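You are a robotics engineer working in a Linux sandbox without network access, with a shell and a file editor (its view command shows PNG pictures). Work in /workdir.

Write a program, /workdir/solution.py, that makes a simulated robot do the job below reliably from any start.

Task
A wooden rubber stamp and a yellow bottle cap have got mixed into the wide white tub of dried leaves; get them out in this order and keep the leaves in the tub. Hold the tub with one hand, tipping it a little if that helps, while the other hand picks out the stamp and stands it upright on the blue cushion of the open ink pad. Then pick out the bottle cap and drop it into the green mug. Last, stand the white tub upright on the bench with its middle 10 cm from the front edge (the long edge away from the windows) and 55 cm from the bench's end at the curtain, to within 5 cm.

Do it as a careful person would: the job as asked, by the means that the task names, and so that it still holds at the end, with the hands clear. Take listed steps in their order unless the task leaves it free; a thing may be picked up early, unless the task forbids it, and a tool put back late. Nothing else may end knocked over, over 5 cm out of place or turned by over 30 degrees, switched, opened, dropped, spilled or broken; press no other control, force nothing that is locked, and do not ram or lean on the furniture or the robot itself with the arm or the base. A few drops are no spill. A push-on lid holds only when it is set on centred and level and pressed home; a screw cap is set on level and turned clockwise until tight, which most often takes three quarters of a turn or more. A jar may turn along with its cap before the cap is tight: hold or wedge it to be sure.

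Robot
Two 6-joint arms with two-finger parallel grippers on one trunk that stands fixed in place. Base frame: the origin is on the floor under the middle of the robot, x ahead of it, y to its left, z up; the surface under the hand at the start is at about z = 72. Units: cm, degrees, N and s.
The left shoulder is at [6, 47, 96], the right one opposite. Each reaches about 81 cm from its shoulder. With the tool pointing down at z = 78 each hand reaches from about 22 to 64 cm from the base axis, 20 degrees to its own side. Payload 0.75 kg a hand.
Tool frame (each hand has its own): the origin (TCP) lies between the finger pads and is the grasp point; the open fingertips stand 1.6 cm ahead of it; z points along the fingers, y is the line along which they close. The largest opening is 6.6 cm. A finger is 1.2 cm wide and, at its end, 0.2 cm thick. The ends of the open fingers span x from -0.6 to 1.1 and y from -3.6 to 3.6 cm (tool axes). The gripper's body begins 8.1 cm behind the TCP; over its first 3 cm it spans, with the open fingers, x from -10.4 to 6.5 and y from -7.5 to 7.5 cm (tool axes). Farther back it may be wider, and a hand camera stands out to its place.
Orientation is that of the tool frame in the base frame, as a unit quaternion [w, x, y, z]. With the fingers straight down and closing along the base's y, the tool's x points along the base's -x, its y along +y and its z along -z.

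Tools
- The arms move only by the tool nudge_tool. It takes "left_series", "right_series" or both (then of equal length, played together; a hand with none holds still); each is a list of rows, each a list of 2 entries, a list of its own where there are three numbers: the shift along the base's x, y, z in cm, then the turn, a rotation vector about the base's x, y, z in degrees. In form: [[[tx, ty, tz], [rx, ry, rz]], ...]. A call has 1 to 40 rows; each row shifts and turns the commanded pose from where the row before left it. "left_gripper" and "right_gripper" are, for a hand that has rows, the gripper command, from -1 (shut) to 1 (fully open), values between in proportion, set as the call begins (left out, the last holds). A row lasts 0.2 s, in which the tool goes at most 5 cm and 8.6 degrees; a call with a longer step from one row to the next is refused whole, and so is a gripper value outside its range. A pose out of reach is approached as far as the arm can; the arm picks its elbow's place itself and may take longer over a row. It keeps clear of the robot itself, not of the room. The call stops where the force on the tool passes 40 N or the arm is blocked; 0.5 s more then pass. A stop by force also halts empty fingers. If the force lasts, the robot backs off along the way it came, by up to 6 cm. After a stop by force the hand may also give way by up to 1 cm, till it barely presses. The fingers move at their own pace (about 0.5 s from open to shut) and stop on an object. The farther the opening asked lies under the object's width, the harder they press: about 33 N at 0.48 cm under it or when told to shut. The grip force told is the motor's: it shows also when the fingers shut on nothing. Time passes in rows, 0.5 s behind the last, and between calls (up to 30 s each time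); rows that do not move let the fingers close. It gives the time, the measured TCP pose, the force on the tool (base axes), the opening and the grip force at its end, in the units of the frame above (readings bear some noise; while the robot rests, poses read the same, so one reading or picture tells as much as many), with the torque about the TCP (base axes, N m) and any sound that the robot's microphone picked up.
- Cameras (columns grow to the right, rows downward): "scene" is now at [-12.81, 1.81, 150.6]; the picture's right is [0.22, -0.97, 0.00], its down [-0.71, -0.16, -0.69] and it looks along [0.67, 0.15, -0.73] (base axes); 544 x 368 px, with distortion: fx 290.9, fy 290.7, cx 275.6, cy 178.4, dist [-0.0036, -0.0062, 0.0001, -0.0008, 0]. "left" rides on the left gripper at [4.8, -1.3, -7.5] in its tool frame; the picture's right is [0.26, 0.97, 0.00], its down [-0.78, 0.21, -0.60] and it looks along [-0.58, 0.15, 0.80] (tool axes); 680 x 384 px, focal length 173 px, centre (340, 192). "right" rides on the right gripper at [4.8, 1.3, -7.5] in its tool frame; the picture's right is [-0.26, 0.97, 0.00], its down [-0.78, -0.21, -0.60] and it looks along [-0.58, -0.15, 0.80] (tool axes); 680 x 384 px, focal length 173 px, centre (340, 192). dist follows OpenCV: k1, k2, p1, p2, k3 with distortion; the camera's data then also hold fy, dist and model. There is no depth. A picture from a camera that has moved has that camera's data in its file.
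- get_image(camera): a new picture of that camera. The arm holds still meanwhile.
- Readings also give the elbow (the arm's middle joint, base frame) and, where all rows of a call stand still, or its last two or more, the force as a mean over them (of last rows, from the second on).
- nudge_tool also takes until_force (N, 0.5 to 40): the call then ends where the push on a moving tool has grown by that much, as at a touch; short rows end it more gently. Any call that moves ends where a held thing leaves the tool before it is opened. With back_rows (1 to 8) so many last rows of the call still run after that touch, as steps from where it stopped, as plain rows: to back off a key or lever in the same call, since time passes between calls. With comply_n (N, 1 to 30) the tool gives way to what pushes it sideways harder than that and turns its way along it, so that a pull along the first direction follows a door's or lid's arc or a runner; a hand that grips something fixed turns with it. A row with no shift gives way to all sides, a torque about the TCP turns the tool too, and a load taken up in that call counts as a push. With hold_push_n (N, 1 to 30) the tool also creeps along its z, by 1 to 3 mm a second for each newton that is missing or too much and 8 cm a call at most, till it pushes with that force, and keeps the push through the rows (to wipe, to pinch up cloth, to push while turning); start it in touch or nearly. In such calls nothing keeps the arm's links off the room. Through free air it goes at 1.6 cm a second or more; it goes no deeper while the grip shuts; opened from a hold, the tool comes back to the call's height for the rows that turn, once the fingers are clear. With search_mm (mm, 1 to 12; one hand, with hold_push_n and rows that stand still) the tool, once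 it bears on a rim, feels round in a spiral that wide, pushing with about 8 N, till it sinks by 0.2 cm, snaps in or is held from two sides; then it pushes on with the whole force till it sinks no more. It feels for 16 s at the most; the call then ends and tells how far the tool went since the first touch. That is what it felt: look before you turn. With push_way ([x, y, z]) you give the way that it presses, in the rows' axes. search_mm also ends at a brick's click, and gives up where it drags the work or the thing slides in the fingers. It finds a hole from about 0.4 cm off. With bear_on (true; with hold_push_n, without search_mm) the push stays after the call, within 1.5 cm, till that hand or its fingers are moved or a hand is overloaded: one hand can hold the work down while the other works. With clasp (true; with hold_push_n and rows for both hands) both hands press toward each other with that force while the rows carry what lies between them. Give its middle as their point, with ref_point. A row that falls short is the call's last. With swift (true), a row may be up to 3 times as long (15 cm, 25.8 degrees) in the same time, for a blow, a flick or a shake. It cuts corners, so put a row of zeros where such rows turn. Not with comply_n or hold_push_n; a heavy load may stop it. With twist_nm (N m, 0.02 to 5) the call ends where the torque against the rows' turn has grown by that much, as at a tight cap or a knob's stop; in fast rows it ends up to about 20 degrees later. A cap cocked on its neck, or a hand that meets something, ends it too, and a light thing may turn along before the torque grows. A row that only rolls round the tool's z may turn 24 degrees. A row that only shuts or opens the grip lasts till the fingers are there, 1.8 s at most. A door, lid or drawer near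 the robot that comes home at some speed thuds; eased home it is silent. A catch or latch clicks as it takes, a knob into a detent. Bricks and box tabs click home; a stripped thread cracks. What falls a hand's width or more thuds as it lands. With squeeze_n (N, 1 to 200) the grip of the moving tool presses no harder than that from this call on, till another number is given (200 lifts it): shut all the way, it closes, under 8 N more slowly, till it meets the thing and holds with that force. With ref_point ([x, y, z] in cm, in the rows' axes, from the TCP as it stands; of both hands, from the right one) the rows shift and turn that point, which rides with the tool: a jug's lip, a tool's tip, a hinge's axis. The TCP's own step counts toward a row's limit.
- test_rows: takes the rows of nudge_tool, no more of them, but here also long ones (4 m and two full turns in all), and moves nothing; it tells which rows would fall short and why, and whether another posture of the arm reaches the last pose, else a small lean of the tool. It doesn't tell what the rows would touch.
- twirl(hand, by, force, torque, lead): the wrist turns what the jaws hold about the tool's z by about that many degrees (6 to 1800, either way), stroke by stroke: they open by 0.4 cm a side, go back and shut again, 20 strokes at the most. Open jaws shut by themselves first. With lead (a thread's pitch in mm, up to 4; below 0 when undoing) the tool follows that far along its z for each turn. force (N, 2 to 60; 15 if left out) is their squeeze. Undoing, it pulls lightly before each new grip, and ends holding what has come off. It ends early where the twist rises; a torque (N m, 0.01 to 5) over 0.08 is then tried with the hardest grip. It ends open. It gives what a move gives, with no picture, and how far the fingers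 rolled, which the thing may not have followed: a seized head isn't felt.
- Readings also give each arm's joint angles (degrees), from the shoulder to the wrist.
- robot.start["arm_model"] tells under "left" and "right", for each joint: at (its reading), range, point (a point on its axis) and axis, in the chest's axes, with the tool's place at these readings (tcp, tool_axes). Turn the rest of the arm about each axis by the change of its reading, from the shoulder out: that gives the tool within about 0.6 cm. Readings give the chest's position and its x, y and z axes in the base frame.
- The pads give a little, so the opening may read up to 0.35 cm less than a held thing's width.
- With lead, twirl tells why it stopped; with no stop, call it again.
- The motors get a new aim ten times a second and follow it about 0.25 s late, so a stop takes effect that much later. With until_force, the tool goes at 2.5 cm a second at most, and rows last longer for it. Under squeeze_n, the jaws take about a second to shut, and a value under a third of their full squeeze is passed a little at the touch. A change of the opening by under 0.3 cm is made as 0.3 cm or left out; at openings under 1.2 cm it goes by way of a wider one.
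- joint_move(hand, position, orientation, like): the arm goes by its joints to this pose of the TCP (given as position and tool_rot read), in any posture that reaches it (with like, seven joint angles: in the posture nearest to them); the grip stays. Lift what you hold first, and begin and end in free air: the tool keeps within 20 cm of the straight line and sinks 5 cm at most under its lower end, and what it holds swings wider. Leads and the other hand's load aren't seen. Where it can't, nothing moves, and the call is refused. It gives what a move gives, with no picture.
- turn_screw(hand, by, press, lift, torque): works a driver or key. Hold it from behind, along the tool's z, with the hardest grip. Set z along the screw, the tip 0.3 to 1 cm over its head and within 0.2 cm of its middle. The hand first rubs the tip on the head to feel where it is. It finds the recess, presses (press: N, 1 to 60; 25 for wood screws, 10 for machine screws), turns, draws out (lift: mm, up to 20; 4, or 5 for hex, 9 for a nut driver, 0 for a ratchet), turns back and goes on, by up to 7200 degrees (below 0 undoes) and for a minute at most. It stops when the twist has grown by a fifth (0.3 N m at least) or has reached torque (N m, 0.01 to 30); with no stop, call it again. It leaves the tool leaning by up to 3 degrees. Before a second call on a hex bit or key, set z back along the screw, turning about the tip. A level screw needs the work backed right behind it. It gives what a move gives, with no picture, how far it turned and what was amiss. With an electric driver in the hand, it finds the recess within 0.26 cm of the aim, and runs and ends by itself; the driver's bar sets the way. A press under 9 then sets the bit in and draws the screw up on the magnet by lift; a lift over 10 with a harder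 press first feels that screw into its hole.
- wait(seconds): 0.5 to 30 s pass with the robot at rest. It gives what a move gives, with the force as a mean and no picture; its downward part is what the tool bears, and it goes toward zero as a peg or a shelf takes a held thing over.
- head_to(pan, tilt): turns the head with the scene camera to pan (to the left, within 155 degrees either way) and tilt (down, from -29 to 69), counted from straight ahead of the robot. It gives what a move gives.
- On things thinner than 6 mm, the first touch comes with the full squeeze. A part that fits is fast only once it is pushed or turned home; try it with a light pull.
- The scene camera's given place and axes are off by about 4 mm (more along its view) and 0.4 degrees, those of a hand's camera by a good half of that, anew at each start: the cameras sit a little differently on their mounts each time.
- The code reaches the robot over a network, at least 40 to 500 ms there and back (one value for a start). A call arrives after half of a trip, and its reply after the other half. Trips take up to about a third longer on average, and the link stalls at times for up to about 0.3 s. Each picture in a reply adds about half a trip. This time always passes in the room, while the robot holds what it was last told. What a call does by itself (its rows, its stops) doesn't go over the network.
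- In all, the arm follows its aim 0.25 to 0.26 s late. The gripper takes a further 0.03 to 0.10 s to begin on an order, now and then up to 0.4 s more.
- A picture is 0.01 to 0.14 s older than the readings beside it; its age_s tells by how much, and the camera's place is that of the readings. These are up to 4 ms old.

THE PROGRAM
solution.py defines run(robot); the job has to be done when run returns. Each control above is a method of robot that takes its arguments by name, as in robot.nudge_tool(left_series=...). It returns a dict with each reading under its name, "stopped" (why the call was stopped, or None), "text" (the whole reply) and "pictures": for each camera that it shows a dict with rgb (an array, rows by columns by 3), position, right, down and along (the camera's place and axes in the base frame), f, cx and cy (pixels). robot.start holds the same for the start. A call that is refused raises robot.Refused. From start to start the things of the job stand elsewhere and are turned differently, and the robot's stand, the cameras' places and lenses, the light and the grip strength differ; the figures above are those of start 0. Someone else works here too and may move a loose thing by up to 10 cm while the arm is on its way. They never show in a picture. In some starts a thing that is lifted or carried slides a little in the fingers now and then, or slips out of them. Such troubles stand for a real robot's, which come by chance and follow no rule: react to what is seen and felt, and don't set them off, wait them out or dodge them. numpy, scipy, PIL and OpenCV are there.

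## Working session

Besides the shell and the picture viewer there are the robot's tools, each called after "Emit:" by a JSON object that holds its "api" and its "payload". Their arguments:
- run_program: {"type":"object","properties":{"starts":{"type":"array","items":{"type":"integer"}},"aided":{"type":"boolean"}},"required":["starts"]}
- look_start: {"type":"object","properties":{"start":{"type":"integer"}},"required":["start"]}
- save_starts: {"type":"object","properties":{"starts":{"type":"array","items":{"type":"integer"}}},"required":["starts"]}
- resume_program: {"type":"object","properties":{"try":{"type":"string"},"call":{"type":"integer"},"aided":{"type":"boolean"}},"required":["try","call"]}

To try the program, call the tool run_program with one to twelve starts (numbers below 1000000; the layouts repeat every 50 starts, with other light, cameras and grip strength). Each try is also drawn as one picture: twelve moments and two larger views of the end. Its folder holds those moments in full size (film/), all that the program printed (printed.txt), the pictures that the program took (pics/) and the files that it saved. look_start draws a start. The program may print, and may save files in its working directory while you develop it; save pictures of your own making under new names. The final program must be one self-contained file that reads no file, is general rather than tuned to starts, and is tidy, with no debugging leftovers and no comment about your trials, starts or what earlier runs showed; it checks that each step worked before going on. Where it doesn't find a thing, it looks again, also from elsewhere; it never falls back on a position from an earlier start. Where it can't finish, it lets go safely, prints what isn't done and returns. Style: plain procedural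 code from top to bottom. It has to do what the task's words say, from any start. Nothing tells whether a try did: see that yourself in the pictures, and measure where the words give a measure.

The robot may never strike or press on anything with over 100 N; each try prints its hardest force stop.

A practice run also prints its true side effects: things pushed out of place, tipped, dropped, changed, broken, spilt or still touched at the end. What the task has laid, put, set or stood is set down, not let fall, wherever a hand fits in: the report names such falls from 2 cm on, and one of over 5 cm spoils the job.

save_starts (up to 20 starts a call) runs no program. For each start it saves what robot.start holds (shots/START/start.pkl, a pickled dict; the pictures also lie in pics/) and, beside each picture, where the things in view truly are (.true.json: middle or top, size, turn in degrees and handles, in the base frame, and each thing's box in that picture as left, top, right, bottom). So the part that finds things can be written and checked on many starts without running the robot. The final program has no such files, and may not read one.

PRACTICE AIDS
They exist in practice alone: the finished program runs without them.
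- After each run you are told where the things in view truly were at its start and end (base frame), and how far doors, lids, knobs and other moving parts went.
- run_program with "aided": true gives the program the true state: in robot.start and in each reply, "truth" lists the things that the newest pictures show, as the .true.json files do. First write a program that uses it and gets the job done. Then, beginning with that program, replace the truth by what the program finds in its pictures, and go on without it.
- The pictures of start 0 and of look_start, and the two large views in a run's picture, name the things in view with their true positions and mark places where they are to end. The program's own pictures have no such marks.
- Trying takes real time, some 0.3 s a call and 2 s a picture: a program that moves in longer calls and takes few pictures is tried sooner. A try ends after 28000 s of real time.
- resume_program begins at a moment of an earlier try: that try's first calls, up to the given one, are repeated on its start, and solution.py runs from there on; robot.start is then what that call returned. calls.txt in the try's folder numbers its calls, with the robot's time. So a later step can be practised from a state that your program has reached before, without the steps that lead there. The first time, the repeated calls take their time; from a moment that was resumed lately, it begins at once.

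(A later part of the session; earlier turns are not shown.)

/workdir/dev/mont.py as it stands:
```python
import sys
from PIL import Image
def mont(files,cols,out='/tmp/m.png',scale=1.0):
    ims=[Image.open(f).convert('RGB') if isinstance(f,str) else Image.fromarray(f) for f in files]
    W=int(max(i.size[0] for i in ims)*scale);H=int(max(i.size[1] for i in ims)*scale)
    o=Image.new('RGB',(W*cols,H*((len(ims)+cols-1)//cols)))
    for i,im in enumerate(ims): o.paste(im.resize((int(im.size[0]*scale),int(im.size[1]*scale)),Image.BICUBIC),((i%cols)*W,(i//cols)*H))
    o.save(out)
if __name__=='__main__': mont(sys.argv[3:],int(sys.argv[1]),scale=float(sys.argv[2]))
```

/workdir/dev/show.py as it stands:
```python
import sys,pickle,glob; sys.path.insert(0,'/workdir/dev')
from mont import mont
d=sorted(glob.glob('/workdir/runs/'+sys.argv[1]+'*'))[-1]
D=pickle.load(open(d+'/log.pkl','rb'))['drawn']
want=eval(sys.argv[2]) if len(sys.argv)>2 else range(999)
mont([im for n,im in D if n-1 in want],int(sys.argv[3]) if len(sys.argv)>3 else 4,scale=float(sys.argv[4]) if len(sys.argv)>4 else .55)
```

Emit:
{"api": "run_program", "payload": {"starts": [21,22,23,24,25]}}

```text
start 21: the program ran to its end; ended at 446 s after 266 calls; force stops 0; side effects: stamp tipped; stamp was dropped, not set down; picture: runs/028_start21/film.png
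truly, at the start (base frame, cm): leaf tub middle [49.6, 6.1, 74.8], turned -90.0 degrees; rubber stamp middle [50.6, 6.3, 76.3], turned -89.0 degrees; pad top [34.2, 28.5, 73.4], turned -49.0 degrees; lid middle [47.3, 6.0, 73.0], turned -90.0 degrees; mug middle [53.8, -21.4, 76.7], turned -179.0 degrees; packing bench top [63.5, -6.0, 72.0], turned -90.0 degrees; ink pad middle [36.9, 30.9, 72.8], turned -49.0 degrees; unsealed tea bag middle [64.9, 26.3, 72.5], its own corners [[67.1, 30.3, 72.6], [61.7, 29.6, 72.6], [62.7, 22.7, 72.5], [68.1, 23.4, 72.5]], 100% lying open; crimping iron jaw middle [65.1, 10.7, 73.5], turned to 16.0 degrees (shut 16.0, open 0.0)
truly, at the end (base frame, cm): leaf tub middle [44.3, 6.2, 74.8], turned -93.0 degrees; rubber stamp middle [31.1, 20.6, 74.0], turned 4.0 degrees; pad top [34.6, 27.1, 73.4], turned -51.0 degrees; lid middle [46.0, 7.0, 73.1], turned -95.0 degrees; mug middle [53.8, -21.4, 76.7], turned -179.0 degrees; packing bench top [63.5, -6.0, 72.0], turned -90.0 degrees; ink pad middle [37.4, 29.4, 72.8], turned -51.0 degrees; unsealed tea bag middle [64.9, 26.3, 72.5], its own corners [[67.1, 30.3, 72.6], [61.7, 29.6, 72.6], [62.7, 22.7, 72.5], [68.1, 23.4, 72.5]], 100% lying open
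truly, parts that move: crimping iron jaw turns from 16 (shut) to 0 (open) degrees: 16 at the start, 16 to 16 on the way, 16 at the end; scale lid turns from 0 (shut) to 180 (open) degrees: 180 at the start, 180 to 180 on the way, 180 at the end; scale power key slides from 0 (shut) to 2 (open) mm: -0 at the start, -0 to -0 on the way, -0 at the end; scale tare key slides from 0 (shut) to 2 (open) mm: -0 at the start, -0 to -0 on the way, -0 at the end; crimping iron switch slides from 0 (shut) to 7 (open) mm: 7 at the start, 7 to 7 on the way, 7 at the end
Stopped, since the stamp could not be stood on the cushion. Not done: stand the stamp on the cushion; drop the cap into the mug; stand the tub at its place; check that the stamp still stands.
time 445.8 pictures 83

start 22: the program ran to its end; ended at 493 s after 251 calls; force stops 0; side effects: none; picture: runs/028_start22/film.png
truly, at the start (base frame, cm): leaf tub middle [39.6, 1.1, 74.8], turned -90.0 degrees; rubber stamp middle [40.6, 1.3, 76.3], turned -89.0 degrees; pad top [24.7, 22.0, 73.4], turned -14.0 degrees; lid middle [37.3, 1.0, 73.0], turned -90.0 degrees; mug middle [38.2, -21.9, 76.7], turned -9.0 degrees; packing bench top [53.5, -11.0, 72.0], turned -90.0 degrees; ink pad middle [25.6, 25.5, 72.8], turned -14.0 degrees; unsealed tea bag middle [54.9, 21.3, 72.5], its own corners [[57.1, 25.3, 72.6], [51.7, 24.6, 72.6], [52.7, 17.6, 72.5], [58.1, 18.4, 72.5]], 100% lying open; crimping iron jaw middle [55.1, 5.7, 73.5], turned to 16.0 degrees (shut 16.0, open 0.0)
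truly, at the end (base frame, cm): leaf tub middle [28.9, 0.3, 74.8], turned -149.0 degrees; rubber stamp middle [24.6, 22.1, 77.3], turned 166.0 degrees; pad top [24.8, 21.9, 73.4], turned -14.0 degrees; mug middle [38.2, -21.9, 76.7], turned -9.0 degrees; packing bench top [53.5, -11.0, 72.0], turned -90.0 degrees; ink pad middle [25.7, 25.4, 72.8], turned -14.0 degrees; dried leaf middle [59.5, 44.8, 72.4], turned 15.0 degrees; crimping iron cord middle [60.2, -39.0, 72.9]; unsealed tea bag middle [54.9, 21.3, 72.5], its own corners [[57.1, 25.3, 72.6], [51.7, 24.6, 72.6], [52.7, 17.6, 72.5], [58.1, 18.4, 72.5]], 100% lying open; leaf sack middle [67.7, -25.7, 90.8], turned -90.0 degrees; dried leaf middle [65.1, 52.8, 72.4], turned -55.0 degrees
truly, parts that move: crimping iron jaw turns from 16 (shut) to 0 (open) degrees: 16 at the start, 16 to 16 on the way, 16 at the end; scale lid turns from 0 (shut) to 180 (open) degrees: 180 at the start, 180 to 180 on the way, 180 at the end; scale power key slides from 0 (shut) to 2 (open) mm: -0 at the start, -0 to -0 on the way, -0 at the end; scale tare key slides from 0 (shut) to 2 (open) mm: -0 at the start, -0 to -0 on the way, -0 at the end; crimping iron switch slides from 0 (shut) to 7 (open) mm: 7 at the start, 7 to 7 on the way, 7 at the end
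Done: the stamp is on the cushion, the cap in the mug and the tub at its place.
time 493.0 pictures 67

start 23: the program ran to its end; ended at 629 s after 375 calls; force stops 2, the hardest at 40 N; side effects: something was spilt; picture: runs/028_start23/film.png
truly, at the start (base frame, cm): leaf tub middle [49.6, -3.9, 74.8], turned -90.0 degrees; rubber stamp middle [50.6, -3.7, 76.3], turned -89.0 degrees; pad top [42.9, 23.1, 73.4], turned -106.0 degrees; mug middle [40.1, -26.9, 76.7], turned -127.0 degrees; packing bench top [63.5, -16.0, 72.0], turned -90.0 degrees; ink pad middle [46.4, 22.1, 72.8], turned -106.0 degrees; unsealed tea bag middle [64.9, 16.3, 72.5], its own corners [[67.1, 20.3, 72.6], [61.7, 19.6, 72.6], [62.7, 12.6, 72.5], [68.1, 13.4, 72.5]], 100% lying open; crimping iron jaw middle [65.1, 0.7, 73.5], turned to 16.0 degrees (shut 16.0, open 0.0)
truly, at the end (base frame, cm): leaf tub middle [38.7, -5.1, 74.8], turned 75.0 degrees; rubber stamp middle [43.0, 22.5, 77.3], turned -100.0 degrees; pad top [42.9, 23.1, 73.4], turned -106.0 degrees; mug middle [40.1, -26.9, 76.7], turned -127.0 degrees; packing bench top [63.5, -16.0, 72.0], turned -90.0 degrees; ink pad middle [46.4, 22.1, 72.8], turned -106.0 degrees
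truly, parts that move: crimping iron jaw turns from 16 (shut) to 0 (open) degrees: 16 at the start, 16 to 16 on the way, 16 at the end; scale lid turns from 0 (shut) to 180 (open) degrees: 180 at the start, 180 to 180 on the way, 180 at the end; scale power key slides from 0 (shut) to 2 (open) mm: -0 at the start, -0 to -0 on the way, -0 at the end; scale tare key slides from 0 (shut) to 2 (open) mm: -0 at the start, -0 to -0 on the way, -0 at the end; crimping iron switch slides from 0 (shut) to 7 (open) mm: 7 at the start, 7 to 7 on the way, 7 at the end
Done: the stamp is on the cushion, the cap in the mug and the tub at its place.
time 628.5 pictures 91

start 24: the program ran to its end; ended at 121 s after 64 calls; force stops 0; side effects: stamp tipped; picture: runs/028_start24/film.png
truly, at the start (base frame, cm): leaf tub middle [44.6, 1.1, 74.8], turned -90.0 degrees; rubber stamp middle [45.6, 1.3, 76.3], turned -89.0 degrees; pad top [38.2, 20.4, 73.4], turned 64.0 degrees; lid middle [42.3, 1.0, 73.0], turned -90.0 degrees; mug middle [42.6, -24.1, 76.7], turned 120.0 degrees; packing bench top [58.5, -11.0, 72.0], turned -90.0 degrees; ink pad middle [34.9, 22.0, 72.8], turned 64.0 degrees; crimping iron jaw middle [60.1, 5.7, 73.5], turned to 16.0 degrees (shut 16.0, open 0.0); leaf sack middle [72.7, -25.7, 90.8], turned -90.0 degrees; mini crimping iron middle [63.2, 3.8, 73.5], turned 93.0 degrees
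truly, at the end (base frame, cm): leaf tub middle [44.3, 2.1, 74.8], turned -78.0 degrees; rubber stamp middle [44.4, 12.4, 75.1], turned -101.0 degrees; pad top [38.1, 20.4, 73.4], turned 64.0 degrees; lid middle [42.8, 0.9, 73.6], turned -118.0 degrees; mug middle [42.6, -24.1, 76.7], turned 120.0 degrees; packing bench top [58.5, -11.0, 72.0], turned -90.0 degrees; ink pad middle [34.9, 22.0, 72.8], turned 64.0 degrees; crimping iron cord middle [65.2, -39.0, 72.9]; unsealed tea bag middle [59.9, 21.3, 72.5], its own corners [[62.1, 25.3, 72.6], [56.7, 24.6, 72.6], [57.7, 17.6, 72.5], [63.1, 18.4, 72.5]], 100% lying open; leaf sack middle [72.7, -25.7, 90.8], turned -90.0 degrees
truly, parts that move: crimping iron jaw turns from 16 (shut) to 0 (open) degrees: 16 at the start, 16 to 16 on the way, 16 at the end; scale lid turns from 0 (shut) to 180 (open) degrees: 180 at the start, 180 to 180 on the way, 180 at the end; scale power key slides from 0 (shut) to 2 (open) mm: -0 at the start, -0 to -0 on the way, -0 at the end; scale tare key slides from 0 (shut) to 2 (open) mm: -0 at the start, -0 to -0 on the way, -0 at the end; crimping iron switch slides from 0 (shut) to 7 (open) mm: 7 at the start, 7 to 7 on the way, 7 at the end
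Stopped, since the stamp was not found. Not done: stand the stamp on the cushion; drop the cap into the mug; stand the tub at its place; check that the stamp still stands.
time 121.1 pictures 17

start 25: the program ran to its end; ended at 647 s after 256 calls; force stops 0; side effects: none; picture: runs/028_start25/film.png
truly, at the start (base frame, cm): leaf tub middle [44.6, 6.1, 74.8], turned -90.0 degrees; rubber stamp middle [45.6, 6.3, 76.3], turned -89.0 degrees; pad top [50.8, 35.8, 73.4], turned 96.0 degrees; lid middle [42.3, 6.0, 73.0], turned -90.0 degrees; mug middle [45.7, -11.4, 76.7], turned 54.0 degrees; packing bench top [58.5, -6.0, 72.0], turned -90.0 degrees; ink pad middle [47.2, 35.4, 72.8], turned 96.0 degrees; crimping iron jaw middle [60.1, 10.7, 73.5], turned to 16.0 degrees (shut 16.0, open 0.0); unsealed tea bag middle [59.9, 26.3, 72.5], its own corners [[62.1, 30.3, 72.6], [56.7, 29.6, 72.6], [57.7, 22.7, 72.5], [63.1, 23.4, 72.5]], 100% lying open; mini crimping iron middle [63.2, 8.8, 73.5], turned 93.0 degrees; leaf sack middle [72.7, -20.7, 90.8], turned -90.0 degrees
truly, at the end (base frame, cm): leaf tub middle [45.4, 7.0, 74.8], turned -97.0 degrees; rubber stamp middle [56.1, 39.8, 77.0], turned -21.0 degrees; pad top [50.8, 35.8, 73.4], turned 96.0 degrees; lid middle [44.2, 6.9, 73.1], turned -84.0 degrees; mug middle [45.7, -11.4, 76.7], turned 54.0 degrees; packing bench top [58.5, -6.0, 72.0], turned -90.0 degrees; ink pad middle [47.2, 35.4, 72.8], turned 96.0 degrees; unsealed tea bag middle [59.9, 26.3, 72.5], its own corners [[62.1, 30.3, 72.6], [56.7, 29.6, 72.6], [57.7, 22.7, 72.5], [63.1, 23.4, 72.5]], 100% lying open; crimping iron cord middle [65.3, -34.0, 72.9]; dried leaf middle [57.4, 17.6, 72.4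], turned 45.0 degrees; dried leaf middle [58.6, 18.8, 72.4], turned 8.0 degrees
truly, parts that move: crimping iron jaw turns from 16 (shut) to 0 (open) degrees: 16 at the start, 16 to 16 on the way, 16 at the end; scale lid turns from 0 (shut) to 180 (open) degrees: 180 at the start, 180 to 180 on the way, 180 at the end; crimping iron switch slides from 0 (shut) to 7 (open) mm: 7 at the start, 7 to 7 on the way, 7 at the end; scale power key slides from 0 (shut) to 2 (open) mm: -0 at the start, -0 to -0 on the way, -0 at the end; scale tare key slides from 0 (shut) to 2 (open) mm: -0 at the start, -0 to -0 on the way, -0 at the end
Stopped, since the stamp could not be stood on the cushion. Not done: stand the stamp on the cushion; drop the cap into the mug; stand the tub at its place; check that the stamp still stands.
time 647.2 pictures 86
```

```bash
cd /workdir; for s in 21 24 25; do echo "=== $s"; sed -n '/SABOTAGE/,$p' runs/028_start$s/log.txt | grep -vE " move |learn|bend|fingers" | cut -c1-210 | head -48; done
```

```text
=== 21
114.0 SABOTAGE left [41.9 7.40 85.1]
114.0 LOST left
131.3 survey tub [42.1 6.88 77.6] share 0.90
131.3 survey mug [54.0 -20.4 81.5] share 1.00
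131.3 survey pad [33.1 28.8 73.4] share 0.99
131.3 patches stamp [[[42.3 7.00 73.5] 0.92] [[26.8 6.25 73.5] 0.01] [[26.8 36.8 73.5] 0.00]]
137.9    see left tub pic 20 [-0.18 0.09 -0.11] share 0.83
137.9    stamp up [41.0 6.98 78.6] 45.9 share 0.94 score 783.5 | fallen [39.1 6.59 78.2] 42.0 0.96 1092.3
143.9    see left tub pic 21 [0.53 -0.59 0.10] share 0.93
143.9    stamp up [41.2 7.00 78.6] 68.7 share 0.78 score 1234.1 | fallen [39.1 6.55 78.2] 42.0 0.93 1983.0
143.9 RESULT stamp [20.6 -10.2 4.79] -38.4 42.0
143.9 plan stamp True 2.89 [-66.3 66.4 -38.7 0.36 -0.59 0.31 -0.29 -77.4 50.0 0.19 0.00 0.00]
160.0 survey tub [42.1 6.87 77.6] share 0.90
160.0 survey mug [54.0 -20.4 81.5] share 1.00
160.0 survey pad [33.1 28.8 73.4] share 0.97
160.0    glance tub [-14.8 2.35 13.0] 2.01
171.0    see right tub pic 23 [-0.53 0.52 0.51] share 0.91
175.4    see right tub pic 24 [0.36 0.09 -0.16] share 0.68
179.2    pinch [-77.4 50.0 0.19] off [0.16 0.03 -0.06]
194.3    see left tub pic 26 [0.30 0.13 0.10] share 0.78
194.3    refit stamp [0.43 0.08 0.05] share 0.91
194.3 replan stamp 2.28 [-65.9 67.6 -39.1 0.23 -0.25 0.31 -0.35 -59.4 20.3 0.96 0.00 0.00]
196.8    see left tub pic 27 [0.01 0.01 0.06] share 0.75
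196.8    refit stamp [-0.02 0.02 0.12] share 0.90
201.2    gap 1.27 off [0.15 0.02 0.11]
204.9    tipping [80.2 -0.85 0.00] 0.79
214.8    in hand [0.55 0.06 -0.67] [-12.8 -7.12 -15.2] 0.95 width 2.94
214.8    glance pad [-9.31 1.56 12.0] 1.35
219.9    see left pad pic 31 [-1.29 0.25 -1.98] share 0.54
222.4    in hand [0.05 0.16 -0.05] [-2.43 -2.99 -1.15] 0.93 width 2.91
224.3    in hand [-0.09 0.00 0.09] [0.75 1.77 -0.03] 0.92 width 2.91
246.5    see left pad pic 34 [0.33 -0.44 0.73] share 0.76
246.5    stamp up [36.3 31.3 78.2] 74.4 share 0.41 score 48.2 | fallen [36.9 33.7 74.4] 100.0 0.46 96.8
254.0 survey tub [42.9 6.67 77.6] share 0.91
254.0 survey mug [54.1 -20.4 81.5] share 1.00
254.0 survey pad [33.1 28.8 73.4] share 0.74
254.0 patches stamp [[[36.5 35.8 73.5] 0.73] [[26.8 7.00 73.5] 0.01] [[26.8 20.2 73.5] 0.00]]
256.5    see left pad pic 36 [-0.08 0.07 0.09] share 0.82
256.5    stamp up [36.5 34.2 78.2] 58.6 share 0.62 score 283.7 | fallen [37.4 35.5 74.6] 100.0 0.71 331.6
256.5 RESULT stamp [-2.77 5.68 4.80] -71.8 0.00
256.5 plan stamp False 0.51 [-20.8 17.7 6.20 0.00 0.30 0.94 -0.16 -149.9 -3.37 0.38 0.00 0.00]
262.6    see left pad pic 37 [-0.53 -0.44 0.14] share 0.23
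262.6    see left pad pic 37 [-0.55 -0.45 0.13] share 0.24
262.6    refit stamp [0.33 0.30 -1.00] share 0.45
262.6 replan stamp 0.17 [-22.1 25.1 6.97 0.00 0.30 0.72 -0.39 -95.5 -2.12 0.04 0.00 0.00]
265.0    see left pad pic 38 [0.45 -0.12 -0.20] share 0.17
265.0    see left pad pic 38 [0.32 -0.11 -0.09] share 0.18
265.0    refit stamp [2.41 2.50 -0.93] share 0.40
=== 24
 86.1 SABOTAGE left [43.5 17.8 82.5]
 86.1 LOST left
104.2 survey tub [44.4 2.29 77.7] share 0.93
104.2 survey mug [44.2 -25.9 81.5] share 0.91
104.2 survey pad [38.2 20.7 73.4] share 0.93
104.2 patches stamp [[[46.2 13.0 73.5] 0.74] [[48.7 18.5 73.5] 0.02] [[50.7 9.00 73.5] 0.02]]
109.7    see left pad pic 15 [-3.00 -3.00 -1.00] share -0.18
109.7    see left pad pic 15 [-16.0 -16.0 -1.00] share -0.18
109.7    stamp up [44.5 11.5 78.2] -86.3 share 0.28 score -114.8 | fallen [43.8 9.71 74.3] 82.3 0.38 8.03
113.9    see left tub pic 16 [-0.20 0.04 0.12] share 0.90
113.9    stamp up [41.1 5.11 78.6] -66.9 share 0.00 score -388.0 | fallen [50.1 -2.70 78.9] 61.7 0.17 -196.5
=== 25
 86.6 SABOTAGE left [45.7 6.07 86.2]
 86.6 LOST left
108.7 survey tub [45.2 7.16 77.7] share 0.87
108.7 survey mug [45.2 -12.3 81.6] share 0.98
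108.7 survey pad [51.6 36.9 73.4] share 1.00
108.7 patches stamp [[[51.6 7.50 73.5] 0.66] [[46.1 5.00 73.5] 0.14] [[46.6 11.0 73.5] 0.05]]
115.7    see left tub pic 12 [-0.27 -0.22 0.12] share 0.67
115.7    stamp up [48.7 6.42 78.6] -28.2 share 0.84 score 675.6 | fallen [49.1 6.37 78.4] 35.0 0.92 1083.6
121.3    see left tub pic 13 [0.02 -0.40 0.17] share 0.80
121.3    stamp up [49.0 6.25 78.6] -4.75 share 0.84 score 1387.6 | fallen [49.3 6.22 78.2] 36.2 0.92 2154.2
121.3 RESULT stamp [-30.3 5.37 4.84] -9.02 36.2
121.3 plan stamp True 1.39 [31.8 62.6 31.5 0.79 -0.08 0.68 -0.15 -170.4 -44.8 0.16 0.00 0.00]
139.6 survey tub [45.2 7.16 77.7] share 0.86
139.6 survey mug [45.2 -12.2 81.6] share 0.99
139.6 survey pad [51.6 36.8 73.4] share 1.00
139.6    glance tub [0.11 -1.78 5.00] 0.14
149.0    see right tub pic 15 [1.11 0.39 0.85] share 0.75
151.1    see right tub pic 16 [0.07 3.04 -1.20] share 0.34
151.1    see right tub pic 16 [0.17 3.02 -1.17] share 0.34
153.9    pinch [-170.4 -44.8 0.16] off [-0.03 -0.04 0.04]
172.4    see left tub pic 18 [-0.11 1.07 -0.33] share 0.59
172.4    refit stamp [-0.21 0.24 0.04] share 0.92
172.4 replan stamp 0.91 [32.2 62.0 32.1 0.73 0.30 0.54 -0.34 -115.4 18.2 0.35 0.00 0.00]
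176.2    see left tub pic 19 [-0.11 -0.00 -0.00] share 0.73
176.2    refit stamp [0.02 -0.03 -0.02] share 0.92
179.3    gap 3.79 off [-0.00 0.04 0.19]
188.7    tipping [43.5 28.0 0.11] 0.10
201.1    in hand [0.11 0.04 -0.79] [1.43 -0.48 -12.9] 0.95 width 2.48
201.1    glance pad [-0.54 16.0 4.00] 1.52
209.3    see left pad pic 23 [-0.40 -1.82 -0.74] share 0.86
213.9    in hand [0.29 0.60 -0.73] [-10.8 13.1 -64.1] 0.93 width 2.48
224.6    in hand [1.29 0.04 -0.79] [-1.18 2.90 0.73] 0.86 width 2.48
251.3    see left pad pic 26 [-0.26 -0.26 -0.11] share 0.89
251.3    stamp up [54.6 40.6 79.6] 61.6 share 0.83 score 634.9 | fallen [54.6 42.9 80.6] 48.1 0.94 1116.6
260.0    see left pad pic 27 [-0.37 -0.16 -0.40] share 0.88
260.0    stamp up [54.8 39.6 79.6] -25.8 share 0.84 score 1287.1 | fallen [54.9 37.2 80.6] 50.0 0.98 2139.0
260.0 RESULT stamp [1.59 -3.43 7.16] -36.4 50.0
260.0 plan stamp False 0.05 [101.7 21.8 0.21 0.33 0.29 0.70 0.21 -50.2 -47.6 0.00 0.00 0.00]
266.8    see left pad pic 28 [-0.05 -0.06 -0.04] share 0.90
266.8    refit stamp [-0.43 -1.12 0.19] share 0.94
266.8 replan stamp 0.03 [105.9 24.6 0.60 0.37 0.30 0.62 0.15 -180.4 12.9 0.25 0.00 0.00]
270.6    see left pad pic 29 [-0.07 -0.03 0.12] share 0.75
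270.6    refit stamp [-1.23 -1.21 0.20] share 0.86
270.6 replan stamp 0.02 [108.0 26.7 0.48 0.02 0.30 0.81 0.11 -239.5 4.96 0.68 0.00 0.00]
276.0    see left pad pic 30 [0.02 -0.01 -0.01] share 0.85
276.0    refit stamp [-0.94 -1.17 0.20] share 0.80
276.0 replan stamp 0.02 [108.9 27.8 0.25 0.03 0.30 0.73 0.08 -243.0 3.34 0.54 0.00 0.00]
280.2    see left pad pic 31 [0.01 0.02 -0.02] share 0.96
```

```bash
cd /workdir && python dev/show.py 028_start21 "[20,21,28,29,30,31,32,33,34,36]" 2 0.9 && cp /tmp/m.png /tmp/m1.png && python dev/show.py 028_start25 "[22,23,24,25,26,27,28,29]" 2 0.9 && cp /tmp/m.png /tmp/m2.png && python dev/show.py 028_start24 "[13,14,15,16]" 2 1.0; sed -n '/^201.1    in hand/,/^251/p' runs/028_start25/log.txt | cut -c1-200;  sed -n '/^214.8    in hand/,/^246/p' runs/028_start21/log.txt | cut -c1-200
```

```text
201.1    in hand [0.11 0.04 -0.79] [1.43 -0.48 -12.9] 0.95 width 2.48
201.1    glance pad [-0.54 16.0 4.00] 1.52
201.1    bend left [-2.56 -4.16 -0.72 -1.76 -0.07 -1.19] 0.01
209.3    move left 0 left [-0.07 -0.03 0.16] [-0.32 -0.16 -0.08]
209.3    see left pad pic 23 [-0.40 -1.82 -0.74] share 0.86
209.3       learn left err [0.40 1.82 0.74 -0.26 -0.09] offs [-0.13 -0.31 0.39 -1.78 -1.93 3.92]
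209.3    bend left [5.30 -2.05 -4.84 0.31 -1.65 -0.83] 0.02
213.9    in hand [0.29 0.60 -0.73] [-10.8 13.1 -64.1] 0.93 width 2.48
219.3    move left 0 left [-0.53 0.05 0.85] [8.25 8.25 -36.8]
224.6    move left 1 left [-0.05 2.30 0.41] [3.83 5.21 -32.6]
224.6    in hand [1.29 0.04 -0.79] [-1.18 2.90 0.73] 0.86 width 2.48
228.2    move left 0 left [-0.25 2.60 2.82] [5.00 5.14 -30.2]
230.1    move left 1 left [-0.10 2.89 2.81] [4.65 4.57 -29.5]
231.6    fingers left 6.60 -> 6.60 0.10 None
233.7    move left 0 left [0.30 0.54 0.79] [-0.24 -0.55 0.41]
235.4    fingers right 2.80 -> 2.82 0.00 None
237.4    move right 0 left [-0.31 0.13 -0.02] [-0.28 0.15 0.14]
244.6    move right 0 left [-0.28 -0.22 -0.06] [-0.44 0.06 -0.30]
244.6    bend left [6.17 -4.91 1.82 -4.54 -0.23 1.23] 0.04
251.3    see left pad pic 26 [-0.26 -0.26 -0.11] share 0.89
214.8    in hand [0.55 0.06 -0.67] [-12.8 -7.12 -15.2] 0.95 width 2.94
214.8    glance pad [-9.31 1.56 12.0] 1.35
219.9    move left 0 left [-0.04 -0.06 0.54] [-0.23 -1.30 0.24]
219.9    see left pad pic 31 [-1.29 0.25 -1.98] share 0.54
219.9       learn left err [1.29 -0.25 1.98 -2.12 0.76] offs [-1.96 -3.21 1.52 1.50 -2.27 -7.26]
222.4    in hand [0.05 0.16 -0.05] [-2.43 -2.99 -1.15] 0.93 width 2.91
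224.3    move left 0 left [0.07 0.16 -0.15] [0.01 -0.26 -0.13]
224.3    in hand [-0.09 0.00 0.09] [0.75 1.77 -0.03] 0.92 width 2.91
226.0    move left 0 left [0.19 -0.39 1.11] [-1.22 -0.75 0.20]
227.3    move left 1 left [0.27 -0.43 0.77] [-1.38 -0.76 -0.04]
228.5    fingers left 6.60 -> 6.60 0.50 None
230.3    move left 0 left [0.21 -0.32 0.38] [0.12 -0.83 0.05]
231.5    fingers right 2.80 -> 2.81 0.00 None
233.1    move right 0 left [-0.02 -0.03 -0.65] [-0.91 0.31 0.28]
242.4    move right 0 left [-0.09 0.01 0.13] [-0.27 0.72 -0.44]
242.4    bend left [4.57 0.30 -1.86 -0.72 -0.94 0.64] 0.01
246.5    see left pad pic 34 [0.33 -0.44 0.73] share 0.76
```

View /tmp/m1.png

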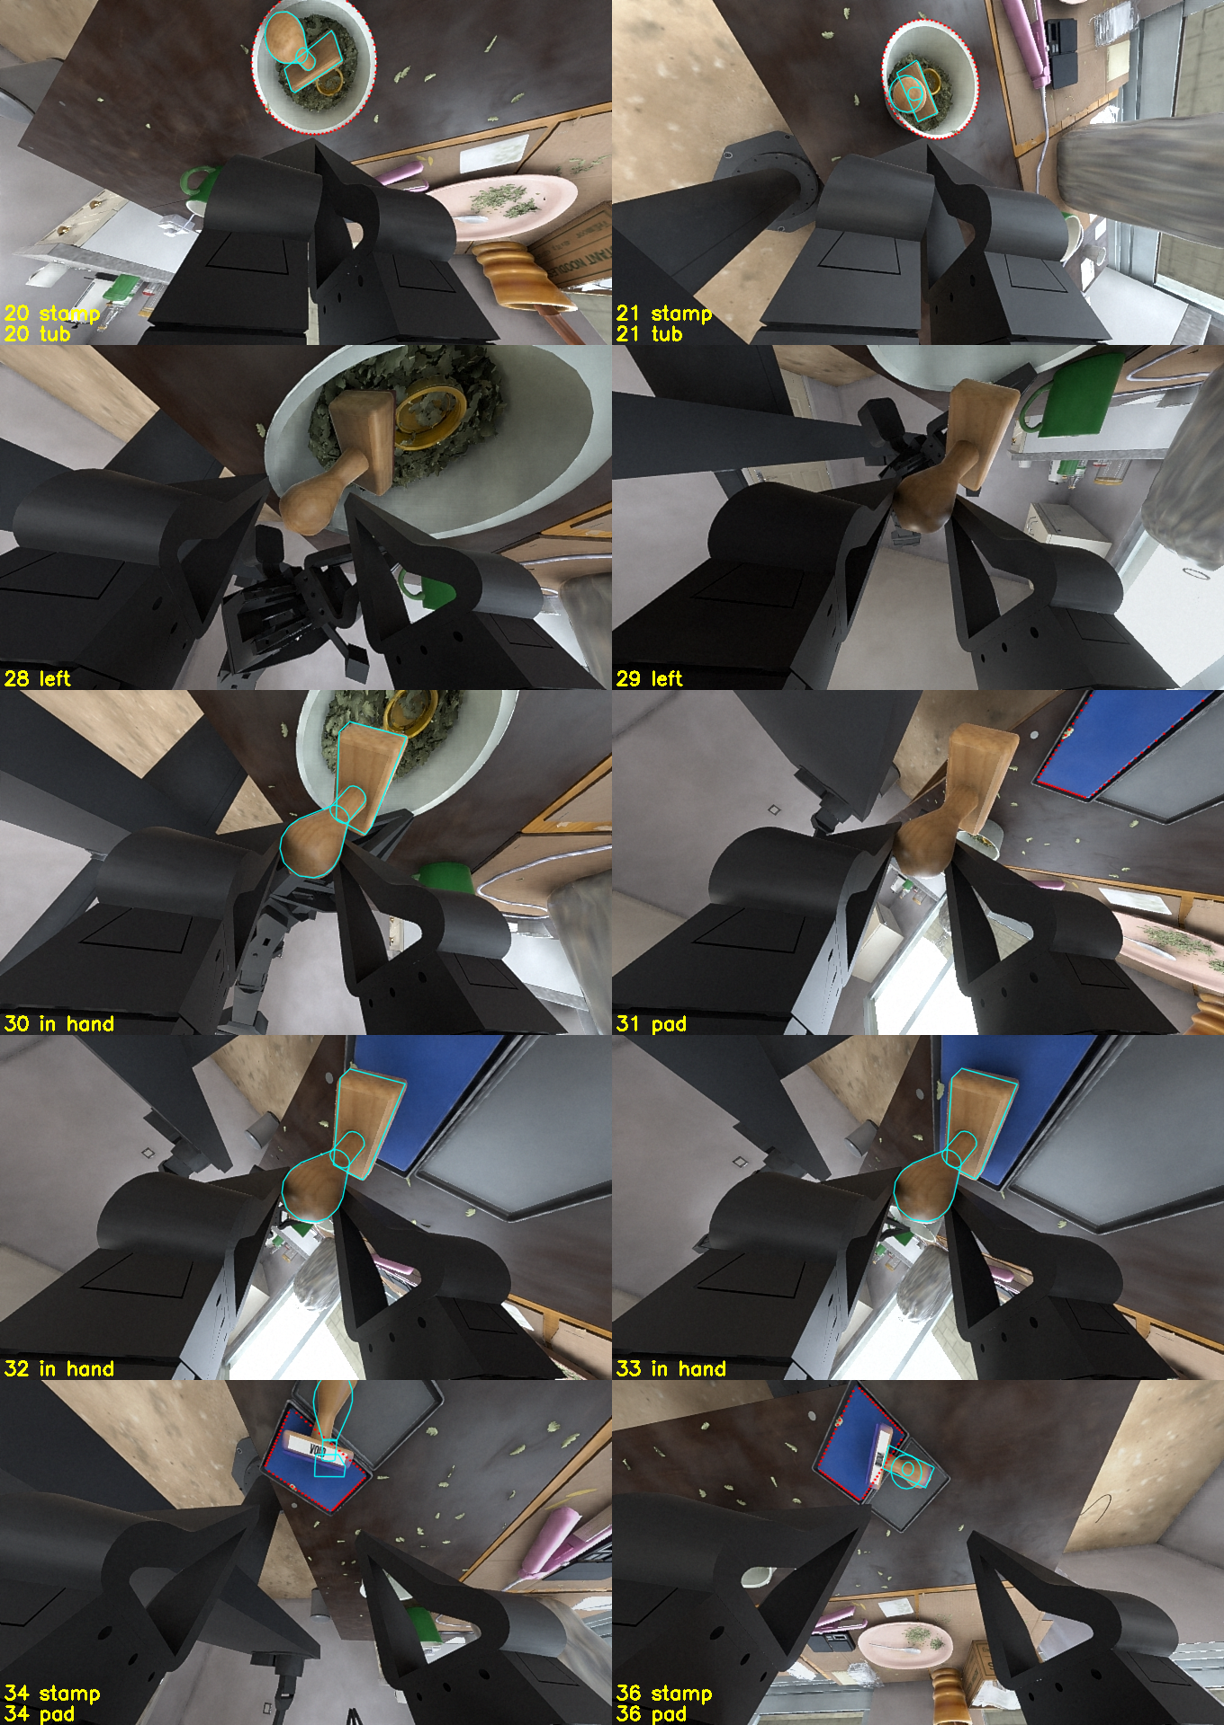

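View /tmp/m2.png

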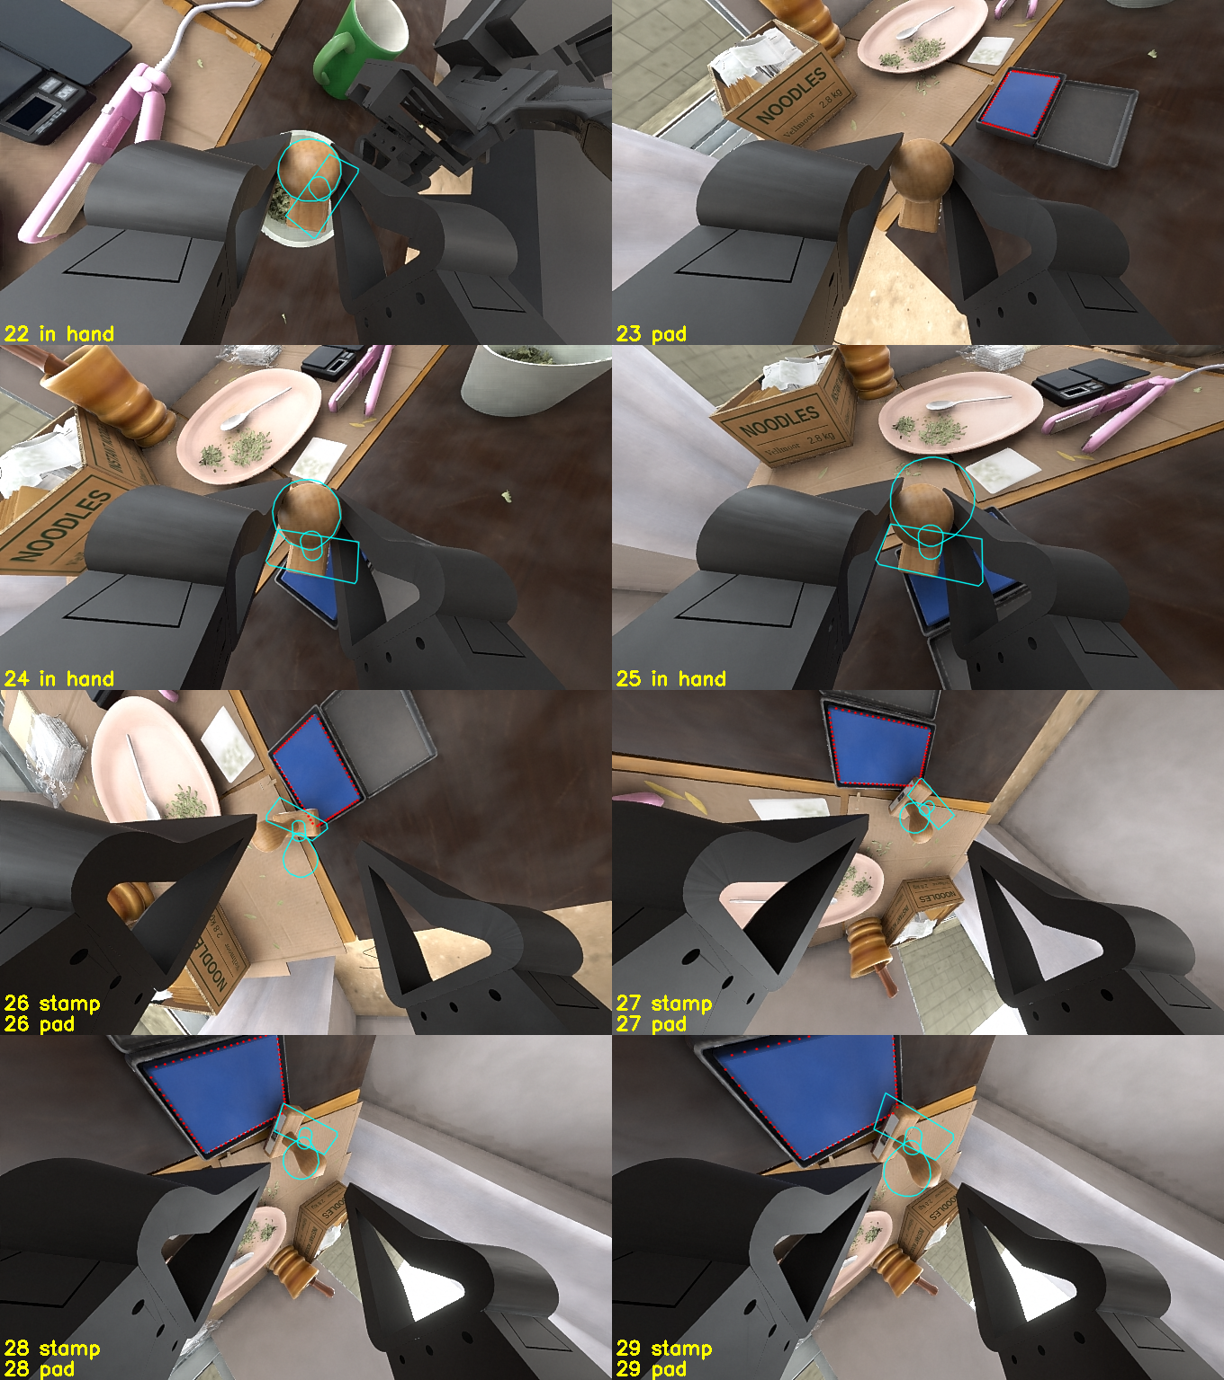

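View /tmp/m.png

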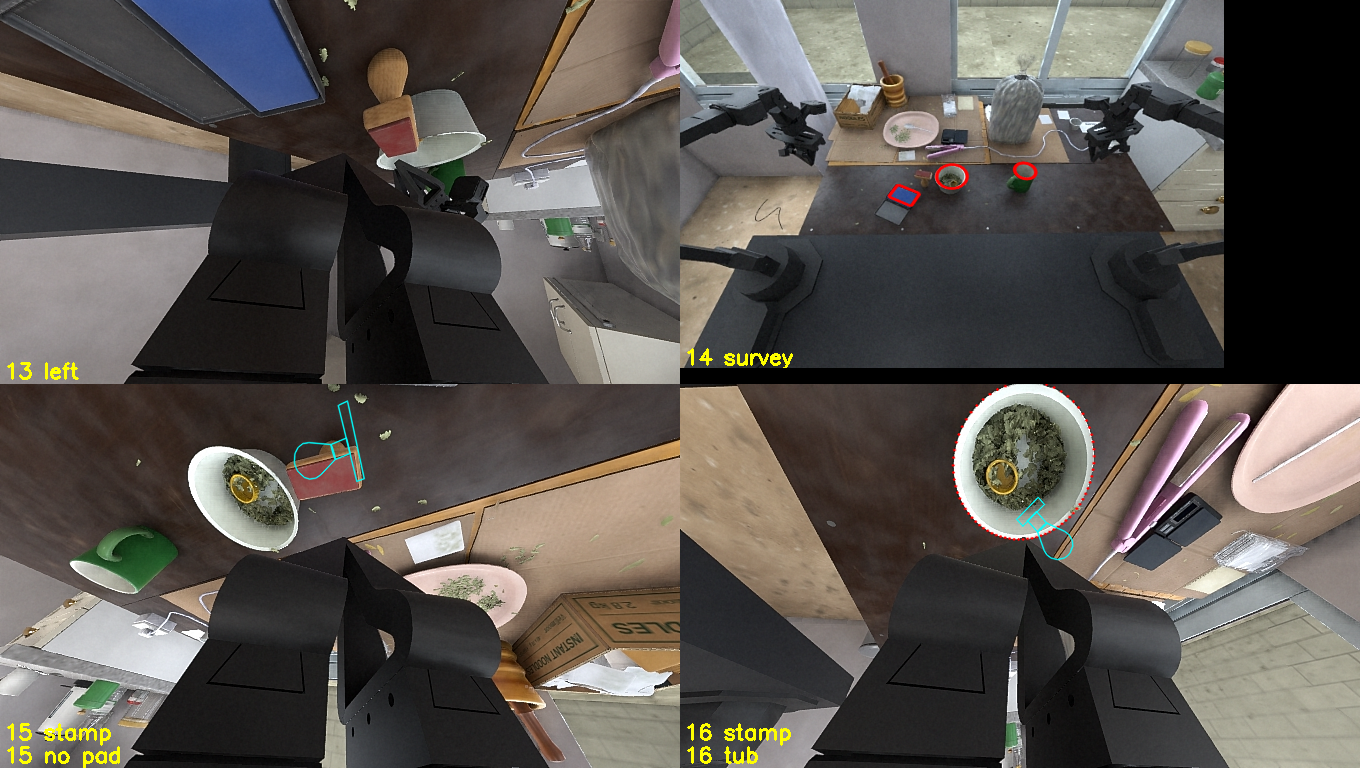

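```bash
cd /workdir && for s in 22 23; do echo "=== $s"; grep -E "SABO|RESULT|STOP|LOST|plan|carry|gap|patches| cap |refit|stamp up" runs/028_start$s/log.txt | cut -c1-190; done
```

```text
=== 22
 19.6    stamp up [41.1 1.29 78.6] -86.9 share 0.97 score 825.7 | fallen [41.6 1.22 78.8] 10.0 0.88 763.2
 19.6 RESULT stamp [20.5 -16.3 5.20] -72.6 0.00
 19.6 plan stamp True 1.67 [-4.98 33.3 -10.4 0.00 0.30 0.93 1.42 -132.6 -39.8 0.71 0.00 0.00]
 56.2    refit stamp [-0.34 0.02 -0.06] share 0.71
 56.2 replan stamp 1.61 [-0.03 30.3 -4.52 0.00 0.30 0.81 4.81 -225.1 31.9 0.42 0.00 0.00]
 58.7    refit stamp [0.04 -0.09 -0.10] share 0.72
 61.6    gap 1.20 off [-0.07 0.18 -0.13]
 82.9 SABOTAGE left [40.3 1.09 85.5]
 82.9 LOST left
 98.8 patches stamp [[[46.2 2.50 73.5] 0.82] [[40.5 0.75 73.5] 0.39] [[32.0 -43.2 73.5] 0.05]]
107.0    stamp up [42.4 1.79 78.6] -15.2 share 0.79 score 624.4 | fallen [43.8 1.95 77.8] 45.6 0.94 1062.6
113.1    stamp up [42.9 1.88 78.6] -4.03 share 0.81 score 1313.9 | fallen [43.7 1.95 77.6] 46.8 0.92 2095.0
113.1 RESULT stamp [22.9 -15.0 4.21] -73.0 46.8
113.1 plan stamp True 1.20 [-151.0 63.3 33.6 0.64 -0.05 0.16 0.02 -160.1 -37.5 0.16 0.00 0.00]
161.4    refit stamp [-0.32 -0.12 0.02] share 0.87
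161.4 replan stamp 2.23 [-150.7 62.7 40.0 0.94 -0.03 0.20 0.17 -276.5 -36.9 0.77 0.00 0.00]
165.3    refit stamp [0.01 0.05 -0.02] share 0.93
169.5    gap 4.32 off [0.08 -0.11 -0.02]
225.9    stamp up [24.3 20.4 79.6] 19.9 share 0.86 score 599.9 | fallen [26.2 18.3 80.3] 38.4 0.75 653.5
225.9 RESULT stamp [0.09 -1.39 6.20] 32.5 0.00
225.9 plan stamp False 0.38 [-131.8 20.0 -6.00 0.00 0.30 0.15 0.08 -168.0 47.7 0.61 0.00 0.00]
233.4    refit stamp [-0.26 -0.69 0.07] share 0.87
233.4 replan stamp 0.07 [-145.4 26.8 -2.12 0.00 0.30 0.33 0.07 -137.8 47.0 0.57 0.00 0.00]
236.2    refit stamp [-0.07 -0.02 0.11] share 0.87
240.4    gap 48.7 off [0.04 -0.09 0.10]
263.9    stamp up [23.8 21.6 79.6] -12.8 share 0.86 score 688.4 | fallen [22.2 21.8 81.0] 31.8 0.88 846.2
263.9 RESULT stamp [-0.36 0.15 6.20] 0.56 0.00
279.5    cap [37.9 1.47 73.1] from tub [-2.04 -0.03] share 0.88 score 329.9
279.5 plan cap True 31.9 [-40.0 20.2 0.76 0.25 -38.2 55.3 0.68 0.00 0.00 0.00]
279.5 plan moved cap 0.65 [0.00 21.8 0.71 0.11 -15.5 -55.2 0.33 -3.09 -4.08 -70.3]
279.5 carry hand=left grip=[-178.1 0.37 0.82] end=[36.9 -2.59] yaw=-70.3 bow=-0.05 price=0.00
341.6    cap [36.5 -0.85 73.1] from tub [-0.58 1.86] share 0.91 score 321.1
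341.6 plan cap True 0.49 [2.74 21.4 0.88 0.05 -13.2 -55.3 0.34 0.00 0.00 0.00]
377.6    refit cap [-0.59 -0.22 0.06] share 0.87
377.6 replan cap 0.41 [-13.3 17.9 1.00 -0.01 -4.44 1.34 0.79 0.00 0.00 0.00]
384.6    refit cap [0.06 0.05 -0.00] share 0.87
389.9    gap 0.75 off [0.19 -0.10 0.01]
403.0 SABOTAGE right [39.7 -23.5 90.1]
403.0 LOST right
423.6 patches cap [[[20.2 -52.0 73.5] 0.00] [[20.2 -52.0 73.5] 0.00] [[20.2 -52.0 73.5] 0.00]]
431.9    cap [35.9 -5.56 74.8] from tub [-2.73 -2.82] share 0.00 score -75.6
435.2 RESULT cap in mug 0.85
441.5 RESULT tub [9.35 -2.57] goal [29.2 -0.17]
441.5 carry hand=left grip=[173.5 -0.00 0.08] end=[29.2 -0.17] yaw=0.16 bow=0.02 price=0.00
483.9 RESULT tub [-0.15 0.14] goal [29.2 -0.17]
488.2    stamp up [24.5 21.6 79.6] -13.2 share 0.85 score 593.8 | fallen [24.4 22.1 79.9] 19.4 0.79 487.6
488.2 RESULT stamp [-0.29 0.25 6.20] 0.44 0.00
=== 23
 17.5 STOPPED left stopped in row 3 (left hand): the force on the tool passed its limit at 40 N (the readings are from after the stop); the commanded pose is now the measured one [-16.9 21.9
 17.5    stamp up [50.6 -3.78 78.6] -88.0 share 0.84 score 737.4 | fallen [53.6 -5.35 74.8] 98.9 0.83 691.5
 17.5 RESULT stamp [24.0 15.2 5.20] 18.2 0.00
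 17.5 plan stamp True 6.67 [18.1 43.5 22.4 0.00 0.30 0.07 -0.75 -141.7 -30.2 0.64 0.00 0.00]
 17.5 plan moved stamp 0.68 [-19.4 37.8 15.7 0.00 0.30 0.20 2.62 -160.9 -37.6 0.83 -7.80 7.72]
 17.5 carry hand=right grip=[-117.8 1.40 0.98] end=[41.7 3.77] yaw=0.11 bow=1.37 price=0.01
 24.9 STOPPED left stopped in row 4 (left hand): the force on the tool passed its limit at 40 N (the readings are from after the stop); the commanded pose is now the measured one [-22.9 27.7
 55.7    stamp up [50.6 -3.58 78.6] -89.3 share 0.95 score 807.9 | fallen [50.0 -2.97 79.4] 10.0 0.93 733.2
 55.7 RESULT stamp [23.8 15.2 5.20] 16.8 0.00
 55.7 plan stamp True 6.71 [19.0 43.5 22.2 0.00 0.30 0.49 -5.34 -143.1 -30.9 0.92 0.00 0.00]
 55.7 plan moved stamp 0.65 [-19.2 38.7 15.1 0.00 0.30 0.11 1.06 -162.1 -35.2 0.86 -7.98 8.03]
 55.7 carry hand=right grip=[-126.4 0.07 0.24] end=[41.6 4.33] yaw=-0.05 bow=0.06 price=0.00
111.8    stamp up [42.3 3.91 78.6] -89.2 share 0.73 score 459.9 | fallen [42.2 4.09 79.1] 10.0 0.79 463.0
111.8 RESULT stamp [18.9 5.13 5.20] 17.0 0.00
111.8 plan stamp True 0.69 [-20.6 36.2 14.7 0.00 0.30 0.30 -0.38 -163.8 -41.4 0.82 0.00 0.00]
146.1    refit stamp [0.02 0.13 -0.07] share 0.73
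146.1 replan stamp 0.43 [-20.3 35.5 17.4 0.00 0.30 0.48 -0.36 -151.4 34.9 0.44 0.00 0.00]
149.8    refit stamp [-0.08 -0.15 -0.13] share 0.72
152.3    gap 1.68 off [0.05 -0.22 0.01]
157.4 SABOTAGE left [42.1 3.92 81.3]
157.4 LOST left
157.4 LOST left
173.9 patches stamp [[[46.1 6.00 73.5] 0.91] [[31.3 50.5 73.5] 0.77] [[42.3 50.8 73.5] 0.73]]
180.7    stamp up [42.6 4.69 78.6] -79.8 share 0.73 score 480.3 | fallen [42.4 4.82 79.1] 10.0 0.78 458.2
180.7 RESULT stamp [18.1 5.16 5.20] 26.3 0.00
180.7 plan stamp True 0.52 [-29.7 38.8 15.5 0.00 0.30 0.00 0.29 -162.2 -30.9 0.60 0.00 0.00]
214.0    refit stamp [-0.20 -0.33 -0.16] share 0.62
214.0 replan stamp 0.89 [-29.3 39.2 16.3 0.00 0.30 0.09 0.43 -187.7 -9.45 0.52 0.00 0.00]
217.6    refit stamp [-0.05 -0.17 -0.03] share 0.68
220.0    gap 1.44 off [-0.09 0.13 -0.02]
259.0    stamp up [42.9 22.2 79.6] 79.0 share 0.83 score 655.8 | fallen [40.0 20.6 76.2] 100.0 0.84 556.3
259.0 RESULT stamp [0.56 0.17 6.20] 4.80 0.00
275.0    cap [39.5 4.46 73.1] from tub [-2.08 -0.80] share 0.70 score 218.4
275.0 plan cap True 108.6 [-1.81 1.19 0.63 0.46 25.5 51.9 0.95 0.00 0.00 0.00]
275.0 plan moved cap 2.57 [0.06 23.4 0.53 0.03 -10.3 -44.5 0.39 4.01 -11.6 -109.2]
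275.0 carry hand=right grip=[-73.7 12.6 0.10] end=[45.5 -6.59] yaw=-106.5 bow=-6.40 price=0.66
320.7    cap [46.4 -4.65 73.1] from tub [0.69 1.98] share 0.74 score 209.9
320.7 plan cap True 3.52 [15.8 20.2 0.74 -0.07 5.37 -38.4 0.83 0.00 0.00 0.00]
320.7 plan moved cap 1.34 [0.02 24.3 0.67 -0.09 -14.9 -52.6 0.46 -8.87 9.18 -29.8]
320.7 carry hand=right grip=[-23.0 -0.42 0.27] end=[36.8 2.56] yaw=-29.8 bow=-0.05 price=0.00
363.9    cap [38.4 4.55 73.1] from tub [1.45 1.51] share 0.74 score 207.3
363.9 plan cap True 1.90 [-2.83 25.2 1.00 -0.22 -17.6 -53.7 0.37 0.00 0.00 0.00]
404.3    refit cap [-1.36 -1.21 -0.04] share 0.69
404.3 replan cap 2.08 [-37.4 12.6 0.97 0.01 184.6 2.22 0.57 0.00 0.00 0.00]
406.8    refit cap [0.07 0.02 -0.02] share 0.65
410.8    gap 0.63 off [0.43 0.01 -0.27]
416.8 SABOTAGE right [34.5 0.15 80.5]
416.8 LOST right
437.8 patches cap [[[36.1 2.50 73.5] 0.72] [[43.6 23.0 73.5] 0.00] [[40.3 -1.75 73.5] 0.00]]
444.2    cap [36.6 1.59 73.1] from tub [-0.82 -0.07] share 0.44 score 39.3
444.2 plan cap True 6.63 [-170.9 9.64 0.79 -0.45 -180.8 -50.1 0.20 0.00 0.00 0.00]
444.2 plan moved cap 2.77 [-3.79 17.1 0.81 0.13 48.9 45.4 0.79 -0.57 0.84 -101.7]
444.2 carry hand=left grip=[-35.9 0.18 0.65] end=[36.8 2.50] yaw=-101.7 bow=0.01 price=0.00
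503.0    cap [37.7 2.46 73.1] from tub [0.51 0.00] share 0.75 score 226.4
503.0 plan cap True 3.52 [27.5 16.3 0.89 -0.39 17.3 -44.5 0.24 0.00 0.00 0.00]
538.8    refit cap [-0.15 -0.19 0.01] share 0.74
538.8 replan cap 1.25 [57.1 10.7 0.57 -0.19 111.6 3.19 0.70 0.00 0.00 0.00]
544.7    refit cap [0.19 0.02 -0.03] share 0.45
548.9    gap 1.19 off [0.24 -0.20 -0.36]
573.2 RESULT cap in mug 0.41
582.4 RESULT tub [-0.69 5.35] goal [38.1 -5.05]
582.4 carry hand=right grip=[92.5 -0.02 0.88] end=[38.1 -5.06] yaw=-0.15 bow=0.01 price=0.00
618.8 RESULT tub [0.02 0.06] goal [38.1 -5.05]
622.6    stamp up [43.4 22.3 79.6] 80.6 share 0.80 score 599.9 | fallen [42.2 22.8 80.3] 25.5 0.75 532.2
622.6 RESULT stamp [0.64 0.06 6.20] 6.37 0.00
```

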